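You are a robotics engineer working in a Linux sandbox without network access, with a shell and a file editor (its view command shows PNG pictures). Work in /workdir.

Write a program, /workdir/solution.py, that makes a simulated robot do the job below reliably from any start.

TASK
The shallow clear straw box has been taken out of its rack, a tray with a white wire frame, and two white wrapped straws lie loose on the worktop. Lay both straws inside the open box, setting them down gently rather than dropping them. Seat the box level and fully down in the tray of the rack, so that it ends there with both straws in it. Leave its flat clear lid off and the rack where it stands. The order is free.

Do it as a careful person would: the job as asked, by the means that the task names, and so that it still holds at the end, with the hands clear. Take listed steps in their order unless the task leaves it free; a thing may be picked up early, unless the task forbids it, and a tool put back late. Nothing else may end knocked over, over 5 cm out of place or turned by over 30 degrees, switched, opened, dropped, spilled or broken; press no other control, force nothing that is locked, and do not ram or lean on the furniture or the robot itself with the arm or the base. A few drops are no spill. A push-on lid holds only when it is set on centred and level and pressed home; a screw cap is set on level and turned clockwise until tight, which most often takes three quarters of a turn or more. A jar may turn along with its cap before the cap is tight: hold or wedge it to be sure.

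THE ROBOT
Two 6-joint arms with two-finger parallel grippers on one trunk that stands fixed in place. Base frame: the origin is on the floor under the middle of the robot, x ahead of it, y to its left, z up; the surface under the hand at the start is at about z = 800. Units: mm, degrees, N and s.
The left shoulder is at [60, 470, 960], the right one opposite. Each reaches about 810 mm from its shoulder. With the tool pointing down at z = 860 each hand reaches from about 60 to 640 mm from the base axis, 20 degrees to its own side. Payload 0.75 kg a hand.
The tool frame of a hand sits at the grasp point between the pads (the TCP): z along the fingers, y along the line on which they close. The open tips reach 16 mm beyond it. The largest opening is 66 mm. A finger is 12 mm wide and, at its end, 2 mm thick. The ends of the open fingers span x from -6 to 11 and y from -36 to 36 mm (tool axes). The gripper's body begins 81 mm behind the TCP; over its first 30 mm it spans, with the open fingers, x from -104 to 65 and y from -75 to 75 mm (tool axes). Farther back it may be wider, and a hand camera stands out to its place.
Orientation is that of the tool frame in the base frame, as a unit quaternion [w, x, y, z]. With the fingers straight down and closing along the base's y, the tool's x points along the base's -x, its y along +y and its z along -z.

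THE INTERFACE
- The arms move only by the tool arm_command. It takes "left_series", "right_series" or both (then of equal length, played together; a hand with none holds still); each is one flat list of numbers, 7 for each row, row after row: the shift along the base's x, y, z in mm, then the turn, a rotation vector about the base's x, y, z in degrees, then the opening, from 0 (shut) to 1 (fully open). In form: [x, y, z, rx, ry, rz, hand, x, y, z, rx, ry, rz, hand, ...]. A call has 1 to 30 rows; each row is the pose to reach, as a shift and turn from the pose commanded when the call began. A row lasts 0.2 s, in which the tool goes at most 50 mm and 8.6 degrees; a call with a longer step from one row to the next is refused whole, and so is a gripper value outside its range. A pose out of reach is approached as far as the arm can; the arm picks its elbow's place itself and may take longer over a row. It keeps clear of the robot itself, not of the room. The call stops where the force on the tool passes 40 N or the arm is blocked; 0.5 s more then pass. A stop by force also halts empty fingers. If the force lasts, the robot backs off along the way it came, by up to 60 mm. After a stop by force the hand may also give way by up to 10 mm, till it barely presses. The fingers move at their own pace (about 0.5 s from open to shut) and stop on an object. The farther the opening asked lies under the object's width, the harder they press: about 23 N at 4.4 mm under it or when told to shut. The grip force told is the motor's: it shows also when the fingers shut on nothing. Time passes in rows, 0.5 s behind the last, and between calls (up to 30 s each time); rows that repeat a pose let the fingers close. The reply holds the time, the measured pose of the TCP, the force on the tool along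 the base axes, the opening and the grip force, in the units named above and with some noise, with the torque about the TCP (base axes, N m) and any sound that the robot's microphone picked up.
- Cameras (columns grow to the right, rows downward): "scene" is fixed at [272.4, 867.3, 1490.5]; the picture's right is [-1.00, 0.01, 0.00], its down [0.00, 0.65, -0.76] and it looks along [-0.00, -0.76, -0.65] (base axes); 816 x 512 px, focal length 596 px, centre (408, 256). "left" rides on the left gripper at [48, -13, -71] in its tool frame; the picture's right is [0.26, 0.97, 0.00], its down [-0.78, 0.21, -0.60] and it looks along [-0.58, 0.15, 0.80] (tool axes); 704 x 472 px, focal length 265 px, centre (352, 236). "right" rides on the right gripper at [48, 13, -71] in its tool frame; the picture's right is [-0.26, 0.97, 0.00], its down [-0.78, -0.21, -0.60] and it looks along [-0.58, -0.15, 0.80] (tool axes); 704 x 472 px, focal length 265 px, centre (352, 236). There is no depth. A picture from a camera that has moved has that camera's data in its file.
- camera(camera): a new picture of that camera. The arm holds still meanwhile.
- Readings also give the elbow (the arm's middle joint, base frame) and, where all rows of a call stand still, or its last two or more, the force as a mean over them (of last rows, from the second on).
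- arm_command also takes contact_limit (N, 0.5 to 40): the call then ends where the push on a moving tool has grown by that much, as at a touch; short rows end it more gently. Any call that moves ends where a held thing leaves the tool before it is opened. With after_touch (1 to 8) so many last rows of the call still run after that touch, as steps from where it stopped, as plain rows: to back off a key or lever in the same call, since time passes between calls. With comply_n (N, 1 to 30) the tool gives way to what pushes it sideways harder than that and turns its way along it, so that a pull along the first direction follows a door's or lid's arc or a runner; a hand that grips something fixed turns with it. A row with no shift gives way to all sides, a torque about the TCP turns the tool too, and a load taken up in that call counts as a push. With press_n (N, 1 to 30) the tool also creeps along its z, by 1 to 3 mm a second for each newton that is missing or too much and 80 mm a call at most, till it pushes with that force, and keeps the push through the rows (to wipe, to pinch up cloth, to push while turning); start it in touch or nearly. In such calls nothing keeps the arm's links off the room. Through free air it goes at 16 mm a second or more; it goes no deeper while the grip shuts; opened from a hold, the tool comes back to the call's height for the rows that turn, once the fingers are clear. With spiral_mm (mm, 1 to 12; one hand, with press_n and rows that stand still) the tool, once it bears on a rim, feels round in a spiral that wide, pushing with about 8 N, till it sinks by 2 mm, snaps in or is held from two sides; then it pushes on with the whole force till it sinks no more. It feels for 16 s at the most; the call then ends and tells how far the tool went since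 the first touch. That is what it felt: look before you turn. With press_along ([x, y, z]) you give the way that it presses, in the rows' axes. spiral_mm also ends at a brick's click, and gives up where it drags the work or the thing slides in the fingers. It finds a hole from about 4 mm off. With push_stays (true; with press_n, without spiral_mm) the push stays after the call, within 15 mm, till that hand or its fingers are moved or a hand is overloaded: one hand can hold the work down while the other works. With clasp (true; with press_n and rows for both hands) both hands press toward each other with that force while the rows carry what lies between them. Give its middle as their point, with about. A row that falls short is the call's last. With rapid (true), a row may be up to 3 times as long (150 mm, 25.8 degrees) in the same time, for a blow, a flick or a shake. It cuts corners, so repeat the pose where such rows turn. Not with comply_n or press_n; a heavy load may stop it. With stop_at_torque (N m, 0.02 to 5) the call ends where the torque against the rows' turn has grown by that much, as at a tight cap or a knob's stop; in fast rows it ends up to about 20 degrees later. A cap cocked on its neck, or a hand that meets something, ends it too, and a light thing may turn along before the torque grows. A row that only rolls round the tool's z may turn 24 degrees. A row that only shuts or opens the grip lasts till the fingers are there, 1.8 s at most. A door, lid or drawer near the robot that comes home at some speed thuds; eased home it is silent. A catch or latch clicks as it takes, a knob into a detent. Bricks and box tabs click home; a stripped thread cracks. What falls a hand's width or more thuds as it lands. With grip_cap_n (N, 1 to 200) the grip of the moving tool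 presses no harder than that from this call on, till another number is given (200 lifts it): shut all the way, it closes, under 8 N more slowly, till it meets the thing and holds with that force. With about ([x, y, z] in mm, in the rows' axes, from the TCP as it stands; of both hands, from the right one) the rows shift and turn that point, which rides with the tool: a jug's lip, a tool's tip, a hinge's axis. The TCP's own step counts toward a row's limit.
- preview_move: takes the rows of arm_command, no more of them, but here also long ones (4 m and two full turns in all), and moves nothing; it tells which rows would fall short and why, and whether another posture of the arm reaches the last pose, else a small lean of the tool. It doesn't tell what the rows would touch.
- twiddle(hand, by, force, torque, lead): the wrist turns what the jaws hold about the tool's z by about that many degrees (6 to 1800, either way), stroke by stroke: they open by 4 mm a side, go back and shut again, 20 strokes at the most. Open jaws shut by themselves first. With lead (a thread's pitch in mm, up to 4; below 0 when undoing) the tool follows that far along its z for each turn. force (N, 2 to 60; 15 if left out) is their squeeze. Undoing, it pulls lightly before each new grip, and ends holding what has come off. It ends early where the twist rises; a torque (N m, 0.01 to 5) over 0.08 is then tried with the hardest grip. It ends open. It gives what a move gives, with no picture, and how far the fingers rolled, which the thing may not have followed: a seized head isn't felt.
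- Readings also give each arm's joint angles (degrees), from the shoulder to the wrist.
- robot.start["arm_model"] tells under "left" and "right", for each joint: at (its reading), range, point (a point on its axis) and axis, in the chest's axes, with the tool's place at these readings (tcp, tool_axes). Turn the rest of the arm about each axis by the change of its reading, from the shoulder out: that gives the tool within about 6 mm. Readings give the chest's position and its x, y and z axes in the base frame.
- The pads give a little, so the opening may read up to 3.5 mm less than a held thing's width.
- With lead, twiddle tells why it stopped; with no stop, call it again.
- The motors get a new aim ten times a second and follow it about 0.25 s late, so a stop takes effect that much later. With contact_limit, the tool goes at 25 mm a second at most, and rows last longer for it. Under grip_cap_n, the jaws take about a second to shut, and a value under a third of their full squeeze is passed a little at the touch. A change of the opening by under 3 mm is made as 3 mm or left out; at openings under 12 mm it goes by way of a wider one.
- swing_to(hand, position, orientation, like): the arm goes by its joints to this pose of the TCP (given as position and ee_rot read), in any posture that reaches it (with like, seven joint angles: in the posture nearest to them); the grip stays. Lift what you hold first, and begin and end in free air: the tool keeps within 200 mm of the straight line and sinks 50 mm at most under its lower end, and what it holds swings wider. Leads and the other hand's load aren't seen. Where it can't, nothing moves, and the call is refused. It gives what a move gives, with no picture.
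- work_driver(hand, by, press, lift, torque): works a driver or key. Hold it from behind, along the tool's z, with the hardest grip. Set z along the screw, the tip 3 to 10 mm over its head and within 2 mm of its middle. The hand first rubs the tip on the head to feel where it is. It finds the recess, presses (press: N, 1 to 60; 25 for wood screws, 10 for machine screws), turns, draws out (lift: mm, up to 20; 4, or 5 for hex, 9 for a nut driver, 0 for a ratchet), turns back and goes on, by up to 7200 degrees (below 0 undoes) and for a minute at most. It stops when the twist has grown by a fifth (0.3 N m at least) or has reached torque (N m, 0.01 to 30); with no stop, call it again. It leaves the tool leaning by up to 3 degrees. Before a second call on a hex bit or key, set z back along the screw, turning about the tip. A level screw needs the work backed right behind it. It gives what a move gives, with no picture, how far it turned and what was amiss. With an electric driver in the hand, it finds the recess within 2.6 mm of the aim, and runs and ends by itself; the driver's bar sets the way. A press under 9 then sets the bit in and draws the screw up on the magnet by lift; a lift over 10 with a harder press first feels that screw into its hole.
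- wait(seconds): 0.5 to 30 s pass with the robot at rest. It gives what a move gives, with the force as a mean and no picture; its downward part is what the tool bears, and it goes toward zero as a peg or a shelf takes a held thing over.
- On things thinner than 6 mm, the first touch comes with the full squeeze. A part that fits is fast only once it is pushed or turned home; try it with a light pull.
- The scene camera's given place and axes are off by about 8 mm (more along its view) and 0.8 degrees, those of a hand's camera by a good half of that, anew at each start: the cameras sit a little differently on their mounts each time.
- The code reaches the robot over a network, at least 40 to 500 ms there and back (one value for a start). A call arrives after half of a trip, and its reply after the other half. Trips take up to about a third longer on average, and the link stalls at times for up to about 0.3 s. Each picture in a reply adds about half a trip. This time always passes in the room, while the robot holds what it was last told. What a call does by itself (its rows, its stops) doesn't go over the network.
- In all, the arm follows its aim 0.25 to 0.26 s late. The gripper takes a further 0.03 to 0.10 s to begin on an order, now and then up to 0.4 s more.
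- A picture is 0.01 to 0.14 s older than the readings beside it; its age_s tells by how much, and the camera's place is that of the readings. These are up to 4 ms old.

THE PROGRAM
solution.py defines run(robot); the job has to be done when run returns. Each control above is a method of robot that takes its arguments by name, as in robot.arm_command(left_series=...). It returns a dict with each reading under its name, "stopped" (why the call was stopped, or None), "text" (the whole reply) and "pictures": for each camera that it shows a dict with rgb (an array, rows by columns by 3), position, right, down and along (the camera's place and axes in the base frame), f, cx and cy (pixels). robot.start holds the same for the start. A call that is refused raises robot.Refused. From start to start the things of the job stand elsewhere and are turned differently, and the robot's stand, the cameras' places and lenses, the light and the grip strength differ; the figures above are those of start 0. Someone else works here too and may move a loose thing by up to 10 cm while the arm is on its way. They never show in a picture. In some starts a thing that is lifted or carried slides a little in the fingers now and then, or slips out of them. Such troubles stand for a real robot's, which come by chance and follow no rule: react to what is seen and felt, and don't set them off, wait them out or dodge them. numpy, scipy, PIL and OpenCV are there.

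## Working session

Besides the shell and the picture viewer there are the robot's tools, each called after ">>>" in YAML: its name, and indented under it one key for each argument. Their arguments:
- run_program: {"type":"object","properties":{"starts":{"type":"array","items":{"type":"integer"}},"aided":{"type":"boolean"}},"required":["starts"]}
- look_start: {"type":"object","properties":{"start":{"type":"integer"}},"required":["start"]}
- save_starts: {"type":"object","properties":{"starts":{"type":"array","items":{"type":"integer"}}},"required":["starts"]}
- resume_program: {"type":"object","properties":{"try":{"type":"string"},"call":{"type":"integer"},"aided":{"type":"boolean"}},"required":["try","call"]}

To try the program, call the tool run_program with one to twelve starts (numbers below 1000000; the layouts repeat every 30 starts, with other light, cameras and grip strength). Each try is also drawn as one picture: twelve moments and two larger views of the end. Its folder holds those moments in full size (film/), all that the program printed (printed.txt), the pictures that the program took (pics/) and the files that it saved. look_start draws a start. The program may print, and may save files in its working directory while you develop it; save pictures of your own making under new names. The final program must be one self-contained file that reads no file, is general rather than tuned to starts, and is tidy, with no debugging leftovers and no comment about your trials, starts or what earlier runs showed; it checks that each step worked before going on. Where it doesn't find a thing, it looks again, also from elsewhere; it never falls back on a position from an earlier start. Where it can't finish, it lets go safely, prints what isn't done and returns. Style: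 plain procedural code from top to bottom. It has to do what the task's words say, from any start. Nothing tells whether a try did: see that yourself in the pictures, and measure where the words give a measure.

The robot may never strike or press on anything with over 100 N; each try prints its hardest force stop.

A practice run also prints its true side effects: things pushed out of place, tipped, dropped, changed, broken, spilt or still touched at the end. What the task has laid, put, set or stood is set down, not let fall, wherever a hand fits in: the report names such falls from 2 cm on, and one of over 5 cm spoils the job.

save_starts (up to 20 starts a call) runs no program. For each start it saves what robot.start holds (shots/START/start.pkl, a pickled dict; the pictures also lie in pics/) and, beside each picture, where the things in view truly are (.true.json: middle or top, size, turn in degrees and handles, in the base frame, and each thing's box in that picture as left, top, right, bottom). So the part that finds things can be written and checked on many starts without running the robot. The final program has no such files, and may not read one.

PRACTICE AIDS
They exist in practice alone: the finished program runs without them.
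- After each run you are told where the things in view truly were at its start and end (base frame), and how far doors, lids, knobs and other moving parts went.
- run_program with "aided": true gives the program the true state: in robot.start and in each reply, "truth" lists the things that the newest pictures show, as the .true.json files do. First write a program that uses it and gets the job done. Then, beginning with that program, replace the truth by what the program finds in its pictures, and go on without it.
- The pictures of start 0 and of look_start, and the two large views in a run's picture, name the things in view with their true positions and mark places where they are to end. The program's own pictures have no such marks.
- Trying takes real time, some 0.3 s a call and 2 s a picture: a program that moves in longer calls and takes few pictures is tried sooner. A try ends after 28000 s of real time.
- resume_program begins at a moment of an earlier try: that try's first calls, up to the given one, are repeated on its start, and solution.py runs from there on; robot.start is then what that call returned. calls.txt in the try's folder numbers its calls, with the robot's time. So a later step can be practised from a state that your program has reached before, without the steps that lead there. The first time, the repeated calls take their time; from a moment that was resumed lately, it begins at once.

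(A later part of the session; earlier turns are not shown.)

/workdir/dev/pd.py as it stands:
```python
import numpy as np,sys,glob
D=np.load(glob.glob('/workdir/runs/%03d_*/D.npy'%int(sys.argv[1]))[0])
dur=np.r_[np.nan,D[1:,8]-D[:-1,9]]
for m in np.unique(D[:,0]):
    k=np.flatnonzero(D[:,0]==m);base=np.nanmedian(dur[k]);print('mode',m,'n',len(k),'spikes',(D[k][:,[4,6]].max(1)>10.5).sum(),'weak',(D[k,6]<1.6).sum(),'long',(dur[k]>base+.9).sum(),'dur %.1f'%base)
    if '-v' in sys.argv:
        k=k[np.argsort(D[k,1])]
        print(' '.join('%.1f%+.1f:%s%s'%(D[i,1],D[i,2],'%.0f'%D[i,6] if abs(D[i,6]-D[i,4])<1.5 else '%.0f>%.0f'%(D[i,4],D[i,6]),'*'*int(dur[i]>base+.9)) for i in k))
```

```bash
cd /workdir && python dev/pd.py 38 -v
```

```text
mode 0.0 n 70 spikes 0 weak 67 long 3 dur 5.7
9.8-0.2:2 9.8-0.0:0* 9.8-0.3:2* 9.9+0.2:0 10.0-0.0:0 10.0+0.3:4 10.0-0.2:0 10.1+0.3:0 10.1-0.2:0 10.1-0.3:0 10.2-0.1:0 10.2+0.2:0 10.2-0.3:0 10.2+0.1:0 10.2+0.2:0 10.2+0.1:0 10.2+0.3:0 10.2+0.0:0 10.2+0.1:0 10.2-0.2:0 10.3-0.1:0 10.3+0.1:0 10.3+0.0:0 10.3+0.4:0 10.3-0.2:0 10.3-0.1:0 10.3-0.3:0 10.3-0.1:0 10.3-0.3:0 10.3+0.4:0 10.3-0.3:0 10.3-0.0:0 10.3-0.3:0 10.3+0.3:0 10.3+0.2:0 10.3+0.4:0 10.3+0.2:0 10.3-0.2:0 10.3+0.0:0 10.3+0.2:0 10.3-0.1:0 10.3+0.3:0 10.3-0.3:0 10.3+0.3:0 10.3+0.3:0 10.3+0.4:0 10.3+0.4:0 10.3+0.1:0 10.3-0.3:0 10.3+0.1:0 10.3-0.3:0 10.3+0.4:0 10.3-0.3:0 10.4+0.3:0 10.4+0.3:0 10.4+0.4:0* 10.4+0.2:0 10.4+0.3:0 10.4-0.1:0 10.4-0.2:0 10.4+0.2:0 10.4+0.3:0 10.4+0.0:0 10.4-0.1:0 10.4-0.0:0 10.4-0.0:0 10.5+0.2:0 10.5-0.3:0 10.7-0.0:0 10.7-0.3:0
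mode 1.0 n 70 spikes 0 weak 70 long 1 dur 5.9
9.6-0.0:0 9.7-0.2:0 9.7+0.0:0* 9.9-0.0:0 9.9+0.1:0 9.9-0.1:0 9.9+0.2:0 10.0+0.3:1 10.0+0.1:0 10.0-0.3:0 10.1-0.3:0 10.1+0.1:0 10.1+0.0:0 10.2+0.3:0 10.2-0.4:0 10.2-0.0:0 10.2+0.2:0 10.2+0.3:0 10.2+0.3:0 10.2-0.1:0 10.2+0.3:0 10.2+0.3:0 10.2+0.4:0 10.3+0.0:0 10.3-0.3:0 10.3+0.3:0 10.3+0.3:0 10.3-0.3:0 10.3-0.1:0 10.3-0.3:0 10.3+0.0:0 10.3+0.2:0 10.3+0.1:0 10.3+0.2:0 10.3+0.4:0 10.3+0.0:0 10.3-0.2:0 10.3-0.1:0 10.3-0.2:0 10.3-0.0:0 10.3+0.4:0 10.3-0.0:0 10.3-0.2:0 10.3-0.2:0 10.3-0.2:0 10.3+0.1:0 10.3-0.1:0 10.3-0.3:0 10.3-0.1:0 10.3+0.0:0 10.3-0.1:0 10.3-0.1:0 10.3+0.1:0 10.4-0.1:0 10.4+0.1:0 10.4-0.4:0 10.4+0.2:0 10.4+0.2:0 10.4+0.3:0 10.4+0.2:0 10.4+0.3:0 10.4-0.3:0 10.4-0.2:0 10.4+0.3:0 10.4-0.4:0 10.4-0.2:0 10.4+0.2:0 10.4-0.0:0 10.5-0.0:0 10.7+0.1:0
mode 2.0 n 70 spikes 1 weak 70 long 1 dur 6.3
9.7-0.3:0 9.8+0.3:0 9.8+0.2:0 9.9-0.1:0* 10.0+0.2:0 10.1+0.2:0 10.1+0.1:0 10.1-0.4:0 10.1+0.2:0 10.2-0.0:0 10.2-0.4:0 10.2+0.1:0 10.2+0.1:0 10.2+0.0:0 10.2-0.3:0 10.2-0.2:0 10.2+0.3:0 10.2-0.1:0 10.2-0.2:0 10.2-0.3:0 10.3+0.4:0 10.3+0.3:0 10.3+0.3:0 10.3-0.1:0 10.3+0.2:0 10.3+0.4:0 10.3-0.3:0 10.3+0.3:0 10.3+0.0:0 10.3+0.1:0 10.3-0.4:0 10.3+0.2:0 10.3-0.2:0 10.3-0.0:0 10.3-0.1:0 10.3-0.1:0 10.3-0.1:0 10.3-0.3:0 10.3+0.1:0 10.3+0.2:0 10.3+0.4:0 10.3-0.2:0 10.3-0.1:0 10.3+0.0:0 10.3-0.0:0 10.3-0.3:0 10.3-0.1:23>0 10.3+0.4:0 10.3-0.1:0 10.3-0.2:0 10.3+0.1:0 10.3-0.1:0 10.4+0.3:0 10.4+0.1:0 10.4+0.3:0 10.4+0.1:0 10.4+0.1:0 10.4-0.2:0 10.4+0.0:0 10.4-0.3:0 10.4-0.1:0 10.4-0.4:0 10.4-0.1:0 10.4-0.2:0 10.4+0.4:0 10.4+0.3:0 10.4+0.1:0 10.4+0.3:0 10.5+0.3:0 10.7+0.1:0
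```

```bash
cd /workdir && ls && ls dev src && wc -l src/*.py && cat dev/build.sh
```

```text
__pycache__
dev
pics
runs
shots
solution.py
src
src_v1
src_v2
src_v3
src_v4
start0
dev:
D.pkl
build.sh
bx1.py
bx2.py
cal1.pkl
cal1.py
cal2.py
cal3.py
clean.py
e1.pkl
e2.pkl
err1.py
err2.py
err3.py
ex1.py
ex2.py
ex3.py
ex4.py
ex5.py
explore_lib.py
fg.py
fing0.py
fing1.py
fing2.py
fv.py
fv2.py
fv3.py
gl.py
gr1.py
hand0.py
hooks.py
hv.py
kin.py
lk.py
m1.py
o.txt
o1.txt
o2.txt
pd.py
pinchtest.py
rp.py
sg.py
sg2.py
sheet.py
sheet0.png
sheet1.png
sheet2.png
sheet3.png
st1.py
st2.py
st3.py
sub.py
tp1.py
tp2.py
tp3.py
tv1.py
tv2.py
v.png
v1.png
vis0.py
vis1.py

src:
a_head.py
b_vision.py
c_plan.py
d_move.py
e_job.py
  256 src/a_head.py
  398 src/b_vision.py
  206 src/c_plan.py
  154 src/d_move.py
  227 src/e_job.py
 1241 total
#!/bin/bash
cd /workdir
cat src/a_head.py src/b_vision.py src/c_plan.py src/d_move.py src/e_job.py > dev/clean.py
if [ "$1" = dev ]; then cat dev/clean.py dev/hooks.py > solution.py; else cp dev/clean.py solution.py; fi
python -m py_compile solution.py && wc -l solution.py
```

```bash
cd /workdir && cat src/a_head.py
```

```text
"""Lay two straws in the clear box and seat the box in the tray of its rack.

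One Kalman filter holds the errors of the cameras and the arms together with the poses of the things.
Edge models of the things, fitted to the pictures, keep it up to date, and each move is planned from it.
Units are mm, degrees and N. A pose is (x, y, z, yaw, pitch, roll). A hand's frame is the tool frame
turned over, so that its z points up when the fingers point down; a thing's frame lies under its middle.
"""
from types import SimpleNamespace

import cv2
import numpy as np
from numpy.linalg import inv, norm
from scipy import ndimage
from scipy.spatial.transform import Rotation

HANDS = ("left", "right")
STRAWS = ("first straw", "second straw")
THINGS = ("rack", "box") + STRAWS

TABLE = 800.0
WORKTOP = np.array([[225.0, -400.0], [570.0, 500.0]])   # the free strip between the front edge and the sink
TRAY_FLOOR, BOX_FLOOR = 4.0, 4.0
OPEN = 66.0
TIP = 15.7                                              # reach of the fingertips beyond the TCP

SHOULDER = {"left": np.array([60.0, 470.0, 960.0]), "right": np.array([60.0, -470.0, 960.0])}
UPPER_ARM, FOREARM, HAND = 305.9, 300.0, 199.7

# The rack's wires: two posts, the top bar and five pegs, which point to the open side (x).
WIRES = ([((-69, y, 4), (-69, y, 200)) for y in (-15, 85)] + [((-69, -65, 201), (-69, 137, 201))]
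         + [((-69, y, 201), (0, y, 202)) for y in (-65, -15, 36, 85, 137)])

# Half width, half length and height of the outline by which a thing is sought.
OUTLINE = {"rack": (77.5, 100.5, 18.0), "box": (58.6, 87.7, 39.1), "straw": (5.6, 78.8, 4.2)}

# Where each part of the filter's state lies. An arm has six joint offsets and a shift of its base;
# its wobble is what these don't explain at the present posture.
PARTS = [("scene", 6)] + [(name, 6) for name in THINGS]
PARTS += [(f"{hand} {part}", size) for hand in HANDS
          for part, size in (("joints", 6), ("base", 3), ("wobble", 6), ("mount", 6))]
ENDS = np.cumsum([size for _, size in PARTS])
AT = {name: slice(end - size, end) for (name, size), end in zip(PARTS, ENDS)}
AT.update({hand: slice(AT[f"{hand} joints"].start, AT[f"{hand} wobble"].stop) for hand in HANDS})
WOBBLE = np.array([1.0, 1.0, 1.0, 0.15, 0.2, 0.2])


class Setback(Exception):
    """A step did not work out."""


# ---------------------------------------------------------------- geometry

def frame(pose):
    """The 4 x 4 transforms of poses."""
    pose = np.asarray(pose, float)
    angles = np.radians(np.moveaxis(pose[..., 3:], -1, 0))
    (ca, cb, cc), (sa, sb, sc) = np.cos(angles), np.sin(angles)
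    T = np.zeros(pose.shape[:-1] + (4, 4))
    T[..., 0, 0], T[..., 0, 1], T[..., 0, 2] = ca * cb, ca * sb * sc - sa * cc, ca * sb * cc + sa * sc
    T[..., 1, 0], T[..., 1, 1], T[..., 1, 2] = sa * cb, sa * sb * sc + ca * cc, sa * sb * cc - ca * sc
    T[..., 2, 0], T[..., 2, 1], T[..., 2, 2] = -sb, cb * sc, cb * cc
    T[..., :3, 3], T[..., 3, 3] = pose[..., :3], 1
    return T


def pose_of(T):
    """The poses of transforms."""
    angles = [np.arctan2(T[..., 1, 0], T[..., 0, 0]), -np.arcsin(np.clip(T[..., 2, 0], -1, 1)),
              np.arctan2(T[..., 2, 1], T[..., 2, 2])]
    return np.concatenate([T[..., :3, 3], np.degrees(np.stack(angles, -1))], -1)


def poses(*columns):
    """Poses from six columns, each a number or an array."""
    return np.stack(np.broadcast_arrays(*columns), -1).astype(float)


def carry(T, points):
    """Points (n x 3) carried by transforms."""
    return points @ np.swapaxes(T[..., :3, :3], -1, -2) + T[..., None, :3, 3]


def wrap(angle, period=360):
    return (angle + period / 2) % period - period / 2


def corners(low, high):
    return np.array([[x, y, z] for x in (low[0], high[0]) for y in (low[1], high[1]) for z in (low[2], high[2])], float)


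def beads(a, b, spacing):
    return np.linspace(a, b, int(norm(np.subtract(b, a)) / spacing) + 2)


def rim_beads(hx, hy, z):
    cut = min(12, hx)
    ends = np.array([(hx, hy - cut, z), (hx - cut, hy, z), (cut - hx, hy, z), (-hx, hy - cut, z)])
    ends = np.vstack([ends, ends * [-1, -1, 1]])
    return np.vstack([beads(a, b, 12)[:-1] for a, b in zip(ends, np.roll(ends, -1, 0))])


def kind(name):
    return name.split()[-1]


FLIP = frame([0, 0, 0, 0, 180, 0])


def links(hand, q):
    """The frames of upper arm, forearm and hand at the joint angles q."""
    q = np.moveaxis(q, -1, 0)
    upper = frame(poses(*SHOULDER[hand], q[0], q[1], 0))
    fore = upper @ frame(poses(0, 0, UPPER_ARM, 0, q[2], 0))
    return upper, fore, fore @ frame(poses(0, 0, FOREARM, q[3], q[4], 0)) @ frame(poses(0, 0, HAND, q[5], 180, 0))


def joints(hand, T):
    """The joint angles, elbow up, that bring a hand to T. The arm is straight where T is out of reach."""
    x, y, z = np.moveaxis(T[..., :3, 3] + HAND * T[..., :3, 2] - SHOULDER[hand], -1, 0)
    span = np.sqrt(x * x + y * y + z * z)
    rise = np.arccos(np.clip((UPPER_ARM**2 + span**2 - FOREARM**2) / (2 * UPPER_ARM * span), -1, 1))
    bend = np.arccos(np.clip((span**2 - UPPER_ARM**2 - FOREARM**2) / (2 * UPPER_ARM * FOREARM), -1, 1))
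    waist, lift, elbow = np.degrees([np.arctan2(y, x), np.arctan2(np.hypot(x, y), z) - rise, bend])
    M = np.swapaxes(frame(poses(0, 0, 0, waist, lift + elbow, 0)), -1, -2) @ T @ FLIP
    wrist = np.degrees([np.arctan2(M[..., 1, 2], M[..., 0, 2]), np.arccos(np.clip(M[..., 2, 2], -1, 1)),
                        np.arctan2(M[..., 2, 1], -M[..., 2, 0])])
    return poses(waist, lift, elbow, *wrist)


def arm_shapes(opening):
    """An arm as rounded boxes: the link (upper arm, forearm, hand), two corners and a radius. The fingertips come last."""
    half = opening / 2
    return [(0, (0, 0, 0), (0, 0, UPPER_ARM), 35), (1, (0, 0, 0), (0, 0, FOREARM), 30),
            (2, (0, 0, 130), (0, 0, 195), 37), (2, (-23, -66, 90), (23, 66, 98), 10),
            (2, (20, -15, 100), (100, 15, 135), 10), (2, (-56, -18, 70), (-30, 18, 85), 10),
            (2, (-16, half + 8, 32), (18, half + 24, 80), 6), (2, (-16, -half - 24, 32), (18, -half - 8, 80), 6),
            (2, (-12, half, -TIP), (8, half + 7, 25), 0), (2, (-12, -half - 7, -TIP), (8, -half, 25), 0)]


# ---------------------------------------------------------------- the belief

def read_frame(reply, hand):
    """A hand's frame as the motors read it."""
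    w, x, y, z = reply[f"{hand}_ee_rot"]
    T = np.eye(4)
    T[:3, :3], T[:3, 3] = Rotation.from_quat([x, y, z, w]).as_matrix(), reply[f"{hand}_position"]
    return T @ FLIP


def given_frame(picture):
    """A camera's frame as its picture gives it."""
    T = np.eye(4)
    T[:3, :3] = Rotation.from_matrix(np.stack([picture[k] for k in ("right", "down", "along")], 1)).as_matrix()
    T[:3, 3] = picture["position"]
    return T


def hand_frame(x, hand, q):
    """Where a hand truly is under the state x, when its joints read q."""
    T = links(hand, q + x[..., AT[f"{hand} joints"]])[2] @ frame(x[..., AT[f"{hand} wobble"]])
    T[..., :3, 3] += x[..., AT[f"{hand} base"]]
    return T


def joints_for(s, hand, pose):
    """What the joints have to read for a hand to be truly at these poses."""
    T = frame(pose) @ inv(frame(s.x[AT[f"{hand} wobble"]]))
    T[..., :3, 3] -= s.x[AT[f"{hand} base"]]
    return joints(hand, T) - s.x[AT[f"{hand} joints"]]


def place(s, name, x=None):
    """The frame of a hand or a thing. The state of a held thing is its pose in the hand."""
    x = s.x if x is None else x
    if name in HANDS:
        return hand_frame(x, name, s.q[name])
    T = frame(x[..., AT[name]])
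    return place(s, s.held[name], x) @ T if name in s.held else T


def camera_frame(s, camera, x):
    if camera == "scene":
        return s.mount[camera] @ frame(x[..., AT["scene"]])
    return place(s, camera, x) @ s.mount[camera] @ frame(x[..., AT[f"{camera} mount"]])


def slopes(function, x):
    """The Jacobian of a function of the state."""
    return (function(x + 1e-3 * np.eye(len(x))) - function(x)).T / 1e-3


def observe(s, misfit, sigma):
    """Take in the knowledge that a function of the state is zero, within sigma."""
    H = slopes(misfit, s.x)
    gain = s.P @ H.T @ inv(H @ s.P @ H.T + np.diag(np.square(sigma)))
    s.x, s.P = s.x - gain @ misfit(s.x), s.P - gain @ H @ s.P


def reset(x, P, part, value, sigma):
    """A copy of a state and its covariance with one part begun anew."""
    x, P = x.copy(), P.copy()
    x[AT[part]] = value
    P[AT[part]], P[:, AT[part]] = 0, 0
    P[AT[part], AT[part]] = np.diag(np.square(sigma))
    return x, P


def doubt(s, part, sigma):
    s.P[AT[part], AT[part]] += np.diag(np.square(sigma))


def hold(s, name, holder):
    """From now on the thing rides with this hand or with the box; with None it lies by itself."""
    def relative(x):
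        return (inv(place(s, holder, x)) if holder else np.eye(4)) @ place(s, name, x)

    pose = pose_of(relative(s.x))
    change = np.eye(len(s.x))
    change[AT[name]] = slopes(lambda x: wrap(pose_of(relative(x)) - pose), s.x)
    s.x[AT[name]], s.P = pose, change @ s.P @ change.T + 1e-6 * np.eye(len(s.x))
    s.held.pop(name, None)
    if holder:
        s.held[name] = holder


def carried(s, name):
    """Whether a thing is in a hand, or lies in a thing that is."""
    return name in HANDS or name in s.held and carried(s, s.held[name])


def within(s, name, outer):
    """A thing's pose in the frame of another."""
    return pose_of(inv(place(s, outer)) @ place(s, name))


def first_belief(robot):
    """All that is known before any picture is looked at."""
    start = robot.start
    s = SimpleNamespace(robot=robot, reply=start, x=np.zeros(ENDS[-1]), P=np.eye(ENDS[-1]), held={}, known=set(),
                        amiss=set(), handled=set(), origin=None, stopovers=0, q={}, command={}, trim={}, opening={}, random=np.random.default_rng(0),
                        mount={"scene": given_frame(start["pictures"]["scene"])})
    doubt(s, "scene", [7, 7, 10, 0, 0, 0])
    s.P[3:6, 3:6] *= 0.5**2
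    for hand in HANDS:
        T = read_frame(start, hand)
        s.q[hand] = s.command[hand] = joints(hand, T)
        s.trim[hand], s.opening[hand] = np.zeros((2, 6)), OPEN
        s.mount[hand] = inv(T) @ given_frame(start["pictures"][hand])
        for part, sigma in (("joints", [1.5, 0.7, 0.7, 4, 2, 4]), ("base", [6, 6, 3]), ("wobble", WOBBLE),
                            ("mount", [3, 3, 6, 0.3, 0.3, 0.3])):
            s.x, s.P = reset(s.x, s.P, f"{hand} {part}", 0, sigma)
        observe(s, lambda x: place(s, hand, x)[..., :3, 3] - T[:3, 3], [4, 4, 2])
    s.first_P = s.P.copy()
    return s
```

```bash
cd /workdir && cat src/d_move.py
```

```text
# ---------------------------------------------------------------- moving

def command_for(s, hand, q, lead=0):
    """The command that brings the joints to q against their sag and friction. lead is 1 or -1 for a joint
    on its way up or down, and 0 for one at rest."""
    upper, fore = UPPER_ARM * np.sin(np.radians(q[1])), FOREARM * np.sin(np.radians(q[1] + q[2]))
    sag = np.array([0, 0.0032 * upper + 0.0024 * fore, 0.0015 * fore, 0, 0, 0])
    friction = np.array([0.13, 0.34 + 0.62 * abs(sag[1]), 0.44, 0.11, 0.24, 0.15])
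    return q - sag + lead * friction + ((1 - lead) * s.trim[hand][0] + (1 + lead) * s.trim[hand][1]) / 2


def take_in(s, hand, reply):
    """Take in the readings after a hand's move. An arm's wobble is forgotten as its posture changes."""
    s.reply = reply
    for arm in HANDS:
        q, part = joints(arm, read_frame(reply, arm)), AT[f"{arm} wobble"]
        kept = np.exp(-norm((q - s.q[arm]) / [40, 40, 40, 80, 80, 160]))
        s.q[arm] = q
        s.x[part] *= kept
        s.P[part] *= kept
        s.P[:, part] *= kept
        doubt(s, f"{arm} wobble", WOBBLE * np.sqrt(1 - kept**2))
    if reply["stopped"]:
        s.command[hand] = s.q[hand]
        raise Setback(f"the {hand} arm was stopped: {reply['stopped']}")


def swing(s, hand, pose):
    """Move a hand to a pose close by. This fixes the commanded pose, from which all rows count."""
    command = command_for(s, hand, joints_for(s, hand, pose))
    T = links(hand, command)[2] @ FLIP
    reply = s.robot.swing_to(hand=hand, position=T[:3, 3].tolist(), like=s.reply[f"{hand}_joint angles"],
                             orientation=np.roll(Rotation.from_matrix(T[:3, :3]).as_quat(), 1).tolist())
    s.command[hand] = command
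    take_in(s, hand, reply)


def send(s, hand, commands, openings):
    """Play joint commands as rows of arm_command. The last opening holds from then on."""
    chain = [s.command[hand]]
    for q in commands:
        step = inv(links(hand, chain[-1])[2]) @ links(hand, q)[2]
        parts = max(norm(step[:3, 3]) / 45, np.degrees(Rotation.from_matrix(step[:3, :3]).magnitude()) / 7.8)
        chain += list(np.linspace(chain[-1], q, int(parts) + 2)[1:])
    openings = np.r_[openings, [openings[-1]] * len(chain)]
    s.opening[hand] = openings[-1]
    for first in range(1, len(chain), 30):
        T = links(hand, np.array(chain[first - 1:first + 30]))[2]
        turns = Rotation.from_matrix(T[1:, :3, :3] @ T[0, :3, :3].T).as_rotvec(degrees=True)
        rows = np.c_[T[1:, :3, 3] - T[0, :3, 3], turns, openings[first - 1:][:len(turns)] / OPEN]
        reply = s.robot.arm_command(**{f"{hand}_series": rows.ravel().tolist()})
        s.command[hand] = chain[first - 1 + len(rows)]
        take_in(s, hand, reply)


def leads(s, hand, aims):
    """Which way each joint is going at each of these aims, from -1 to 1."""
    found = [np.zeros(6)]
    for step in np.diff(aims, axis=0, prepend=[s.q[hand]]):
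        found.append(np.clip(found[-1] + step / 0.2, -1, 1))
    return found[1:]


def move(s, hand, way, pace=22.0):
    """Move a hand through poses in free air, pace mm in a row, and ease the push off at the end.
    What each joint misses by trims its later commands in that direction."""
    way = unwound(hand, np.vstack([hand_pose(s, hand), way]))
    legs = np.diff(way, axis=0)
    marks = np.cumsum(np.r_[0, np.maximum(norm(legs[:, :3], axis=1), 3.5 * norm(legs[:, 3:], axis=1)) + 1e-6])
    count = int(marks[-1] / pace) + 3
    steps = np.cumsum(np.min([np.ones(count), np.arange(1, count + 1) / 2, np.arange(count, 0, -1) / 3], 0))
    aims = joints_for(s, hand, np.stack([np.interp(steps / steps[-1] * marks[-1], marks, column) for column in way.T], 1))
    going = leads(s, hand, aims)
    commands = [command_for(s, hand, q, lead) for q, lead in zip(aims, going)]
    send(s, hand, commands + [commands[-1]] * 2 + [command_for(s, hand, aims[-1])], [s.opening[hand]])
    if distance(way[-1], hand_pose(s, hand)) > 30:
        swing(s, hand, hand_pose(s, hand))
        raise Setback(f"the {hand} arm does not get where it is sent")
    s.trim[hand] += 0.35 * np.clip(aims[-1] - s.q[hand], -0.5, 0.5) * [1 - going[-1], 1 + going[-1]]


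def settle(s, hand, pose, tolerance=2.0):
    """Move to a pose close by, and correct until the hand is there."""
    for _ in range(3):
        if distance(unwound(hand, pose), hand_pose(s, hand)) > tolerance:
            move(s, hand, [pose], pace=10)


def touch_down(s, hand, pose):
    """Lower a hand in small steps toward a pose and a little beyond, until it lags or the force rises,
    and take the push off again. Tells whether it met anything."""
    depths = np.arange(pose[2] - hand_pose(s, hand)[2] + 3, 9, 1.1)
    aims = joints_for(s, hand, pose - poses(0, 0, depths, 0, 0, 0))
    lags, pushes, met = [], [], False
    for depth, q, lead in zip(depths, aims, leads(s, hand, aims)):
        send(s, hand, [command_for(s, hand, q, lead)], [s.opening[hand]])
        lags.append(hand_pose(s, hand)[2] - pose[2] + depth)
        pushes.append(s.reply[f"{hand}_ft_force"][2])
        met = lags[-1] > min(lags[-5:]) + 2.2 or len(pushes) > 3 and pushes[-1] > np.median(pushes[-6:-1]) + 3.5
        if met:
            break
    send(s, hand, [command_for(s, hand, s.q[hand])], [s.opening[hand]])
    return met


def fingers(s, hand, opening):
    send(s, hand, [s.command[hand]] * (6 if opening == 0 else 2), [opening])


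def pinch(s, hand):
    """Close the fingers on a straw, which a full grip would crush. The jaws move by whole millimetres, and squeeze
    on if they stay over half a millimetre wider than asked: so they are sent just under the straw's width,
    and then asked for nearly that width."""
    width = 2 * OUTLINE["straw"][0] - 0.1
    for _ in range(4):
        fingers(s, hand, width + 7)
        stop = width - 1.2 + (s.reply[f"{hand}_opening"] - width + 1.21) % 1
        send(s, hand, [s.command[hand]] * 2, [stop + 0.3, np.clip(width - 0.2, stop + 0.3, stop + 0.75)])
        if s.reply[f"{hand}_grasp_force"] > 1.6:
            return
        width = min(width, s.reply[f"{hand}_opening"])


def travel(s, hand, goal, load=None):
    """Move a hand to a pose along a clear way."""
    start = hand_pose(s, hand)
    grip = frame(s.x[AT[load]]) if load else None
    opening = s.reply[f"{hand}_opening"]
    at_ends = room(s, hand, np.array([start, goal]), opening, load, grip)
    for wanted in (0.5, 0.35, 0.2, 0.1):
        way, least, _ = route(s, hand, start, goal, opening, load, grip)
        if least > min(wanted, at_ends[0] - 0.05, max(at_ends[1] - 0.05, 0.1)):
            return move(s, hand, way, pace=22 if least > 0.7 else 12)
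    raise Setback(f"there is no clear way for the {hand} hand")


def park(s, hand):
    """Take a hand out of the way, to where its camera overlooks the worktop."""
    side = 1 if hand == "left" else -1
    pose = np.array([230, 400 * side, 1090, -55 * side, -15, 0])
    if distance(pose, hand_pose(s, hand)) > 30:
        travel(s, hand, pose)
    if s.opening[hand] < OPEN:
        fingers(s, hand, OPEN)


def rise(s, hand, height):
    """Lift a hand straight up, or as near to that as there is room for."""
    start = hand_pose(s, hand)
    ends = start + [[x, y, z, 0, 0, 0] for z in (height, 0.7 * height) for x in (0, -8, 8) for y in (0, -8, 8)]
    free = room(s, hand, ends, s.reply[f"{hand}_opening"])
    move(s, hand, [ends[np.argmax(np.minimum(free, 0.5))]], pace=10)
```

```bash
cd /workdir && cat src/e_job.py
```

```text
# ---------------------------------------------------------------- the job

def inside(s, straw):
    """Whether a straw lies in the box, all of it under the rim."""
    T = frame(within(s, straw, "box"))
    return bool(np.all(np.abs(T[:2, 3]) < [55, 45]) and T[2, 3] + 76 * abs(T[2, 1]) < 28)


def seated(s):
    """Whether the box stands level on the tray's floor."""
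    feet = carry(frame(within(s, "box", "rack")), corners((-55, -84, 0), (55, 84, 0)))
    return bool(np.all(np.abs(feet - [0, 0, TRAY_FLOOR]) < [72, 94, 6]))


def still_to_do(s):
    """The things that aren't known to be where they belong."""
    straws = [straw for straw in STRAWS if not ({straw, "box"} <= s.known and inside(s, straw))]
    return straws + ["box"] * (not ({"box", "rack"} <= s.known and seated(s)))


def sort_straws(s):
    """Straws that lie in the box go where the box goes."""
    for straw in STRAWS:
        if {straw, "box"} <= s.known and s.held.get(straw) not in HANDS:
            hold(s, straw, "box" if inside(s, straw) else None)


def inspect(s, name, hand, near=None):
    """Look closely at where a thing is believed to be. Tells whether it was seen."""
    target = place(s, name)[:3, 3] + [0, 0, 20]
    travel(s, hand, viewpoint(s, hand, target, HANDLING[kind(name)].range, hand_pose(s, hand) if near is None else near))
    if s.opening[hand] < OPEN:
        fingers(s, hand, OPEN)
    seen = look(s, [hand], hunt=[name])
    sort_straws(s)
    return name in seen


def survey(s):
    """Park the hands and find all things; for those that don't show, look again from along the worktop."""
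    for hand in HANDS:
        park(s, hand)
    missing = set(THINGS).difference(look(s, HANDS, hunt=THINGS), s.held)
    for hand, x, y in (("left", 400, 50), ("left", 400, 250), ("right", 380, -180), ("left", 330, 380), ("left", 480, 180)):
        if missing:
            s.known -= missing - {"rack"}
            travel(s, hand, viewpoint(s, hand, np.array([x, y, TABLE]), 300, hand_pose(s, hand)))
            missing = missing.difference(look(s, [hand], hunt=missing))
            park(s, hand)
    sort_straws(s)
    if missing:
        raise Setback("not found: " + ", ".join(sorted(missing)))


def gripped(s, hand, name):
    if name == "box":
        return 0.3 < s.reply[f"{hand}_opening"] < 8
    return s.reply[f"{hand}_grasp_force"] > 0.8


def check_grip(s, hand, name):
    if not gripped(s, hand, name):
        raise Setback(f"the {name} is not between the fingers")


def pick_up(s, name, hand, grip):
    """Take a thing in this grip, after a close look at it, and lift it."""
    how = HANDLING[kind(name)]
    up = np.array([0, 0, how.hover, 0, 0, 0])

    def grasp():
        return unwound(hand, pose_of(place(s, name) @ inv(grip)))

    planned = grasp()
    seen = inspect(s, name, hand, planned + up)
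    for _ in range(3):
        if not seen or distance(grasp(), planned) > 25:
            raise Setback(f"the {name} is no longer where it was")
        travel(s, hand, grasp() + up)
        seen = look(s, [hand], hunt=[name]).get(name, ())
        if hand in seen and distance(grasp() + up, hand_pose(s, hand)) < 14:
            break
    else:
        raise Setback(f"the {hand} hand does not get over the {name}")
    fingers(s, hand, how.gape)
    settle(s, hand, grasp() + 0.6 * up)
    s.handled.add(name)
    if name == "box":
        settle(s, hand, grasp())
        fingers(s, hand, 0)
    else:
        settle(s, hand, grasp() + 0.25 * up)
        touch_down(s, hand, grasp())
        pinch(s, hand)
    check_grip(s, hand, name)
    s.origin = place(s, name)
    hold(s, name, hand)
    doubt(s, name, [1, 6, 1, 4, 1, 1.5])                # closing has centred the thing between the pads and turned it in line
    observe(s, lambda x: pose_of(frame(x[..., AT[name]]) @ inv(grip))[..., [1, 3]], [0.7, 0.7])
    move(s, hand, [lifted(s, hand, name, place(s, name), frame(s.x[AT[name]]))], pace=8)
    check_grip(s, hand, name)


def loosen(s, name, much):
    """Allow for a held thing's sliding and turning between the pads."""
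    grip = frame(s.x[AT[name]])
    slides = np.diag([5, 0.5, 3, 0.7, 4, 2 if name == "box" else 0.1]) * much
    change = wrap(pose_of(frame(1e-3 * slides) @ grip) - s.x[AT[name]]) / 1e-3
    s.P[AT[name], AT[name]] += change.T @ change


def line_up(s, name, hand, spot, base):
    """Bring the held thing over a spot in the frame of base, and correct by sight until it is there.
    The other hand lends its camera."""
    helper = HANDS[1 - HANDS.index(hand)]

    def above():
        return lifted(s, hand, name, place(s, base) @ spot, frame(s.x[AT[name]]))

    seen = ()
    for attempt in range(6):
        if attempt == 0 or distance(above(), hand_pose(s, hand)) > 20:
            travel(s, hand, above(), name)
        settle(s, hand, above(), 3)
        check_grip(s, hand, name)
        if base not in seen or name not in seen:
            target = place(s, name)[:3, 3] + [0, 0, 20 * (name == "box")]
            travel(s, helper, viewpoint(s, helper, target, HANDLING["box"].range, hand_pose(s, helper)))
        loosen(s, name, 0.3 if name in seen else 1)
        seen = look(s, [hand, helper], hunt=[] if base in seen else [base])
        if base in seen and (name in seen or attempt > 1) and distance(above(), hand_pose(s, hand)) < 7:
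            return settle(s, hand, above())
    raise Setback(f"the {name} does not get over its place")


def set_down(s, name, hand, T):
    """Lower the held thing until it rests at the frame T, and let go."""
    pose = unwound(hand, pose_of(T @ inv(frame(s.x[AT[name]]))))
    if room(s, hand, pose[None], HANDLING[kind(name)].release, name)[0] < 0:
        raise Setback(f"there is no room to set the {name} down")
    settle(s, hand, pose + [0, 0, 10, 0, 0, 0], 2.5)
    touch_down(s, hand, pose - [0, 0, 1, 0, 0, 0])
    check_grip(s, hand, name)
    let_go(s, hand)


def let_go(s, hand):
    """Open the fingers a little and lift them clear. What they held lies below them, or has to be sought."""
    opening = max(s.reply[f"{hand}_opening"], s.opening[hand]) + 8
    for name in [name for name in THINGS if s.held.get(name) == hand]:
        hold(s, name, None)
        x, y, _, yaw, _, _ = s.x[AT[name]]
        rest = [x, y, support(s, name, (x, y)), yaw, 0, 0]
        s.x, s.P = reset(s.x, s.P, name, rest, [3, 3, 0.5, 2, 0.4, 0.4])
        opening = max(opening, HANDLING[kind(name)].release)
        if not gripped(s, hand, name):
            s.known.discard(name)
        for straw in [straw for straw in STRAWS if s.held.get(straw) == name]:
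            doubt(s, straw, np.array([1, 1, 0, 0.7, 0, 0]) * (1 if name in s.known else 8))
    fingers(s, hand, min(opening, OPEN))
    if hand_pose(s, hand)[2] < TABLE + 75:
        rise(s, hand, TABLE + 80 - hand_pose(s, hand)[2])


def transfer(s, name):
    """Take a straw into the box, or the box into the tray or, failing that, to a spot from which it gets there."""
    base = "rack" if name == "box" else "box"
    frames, costs = goals(s, name)
    plan = choose(s, name, HANDS, frames, costs)
    if name == "box" and (plan is None or plan[0] > 6 + 2 * s.stopovers):
        spots, onward = stopovers(s)
        detour = choose(s, name, HANDS, spots, onward + 3)
        if detour and (plan is None or detour[0] < plan[0]):
            plan, frames = detour, spots
            s.stopovers += 1
    if plan is None:
        raise Setback(f"there is no way to take the {name} where it belongs")
    _, hand, grip, k = plan
    spot = inv(place(s, base)) @ frames[k]
    pick_up(s, name, hand, grip)
    line_up(s, name, hand, spot, base)
    set_down(s, name, hand, place(s, base) @ spot)
    inspect(s, name, hand)


def recover(s):
    """Put back whatever a hand still holds or, if that has failed, set it down where it is. Open the hands."""
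    for hand in HANDS:
        for name in THINGS:
            if s.held.get(name) == hand and gripped(s, hand, name):
                origin, s.origin = s.origin, None
                if origin is not None:
                    travel(s, hand, lifted(s, hand, name, origin, frame(s.x[AT[name]])), name)
                height = place(s, name)[2, 3] - support(s, name, place(s, name)[:2, 3])
                touch_down(s, hand, hand_pose(s, hand) - [0, 0, height, 0, 0, 0])
        if s.opening[hand] < OPEN:
            let_go(s, hand)


def draw_back(s):
    """Take the hands up and toward their shoulders, away from whatever stands on the worktop."""
    for hand in HANDS:
        q = s.q[hand]
        if q[2] < 12:                                   # tipping the wrist first makes a straight elbow fold the right way
            straight = q + q[2] * np.array([0, 0.5, -1, 0, 0.5, 0])
            send(s, hand, straight + [[0, 0, 0, 0, 7, 0], [0, -5, 8, 0, 3, 0], [0, -11, 16, 0, -3, 0]], [OPEN])
        start = hand_pose(s, hand)
        inward = (SHOULDER[hand] - start[:3])[:2]
        swing(s, hand, start + [*(50 * inward / norm(inward)), np.clip(1080 - start[2], 0, 45), 0, 0, 0])


def run(robot):
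    s = first_belief(robot)
    for hand in HANDS:
        fit_fingers(s, hand, robot.start["pictures"][hand])
    draw_back(s)
    for rounds_left in range(14, -1, -1):
        try:
            recover(s)
            survey(s)
            if not still_to_do(s):
                break
            if rounds_left > 1:
                transfer(s, still_to_do(s)[0])
        except (Setback, robot.Refused) as setback:
            print("Setback:", setback)
    print("Not done: " + ", ".join(still_to_do(s)) if still_to_do(s) else "Both straws lie in the box, and the box is seated.")
```

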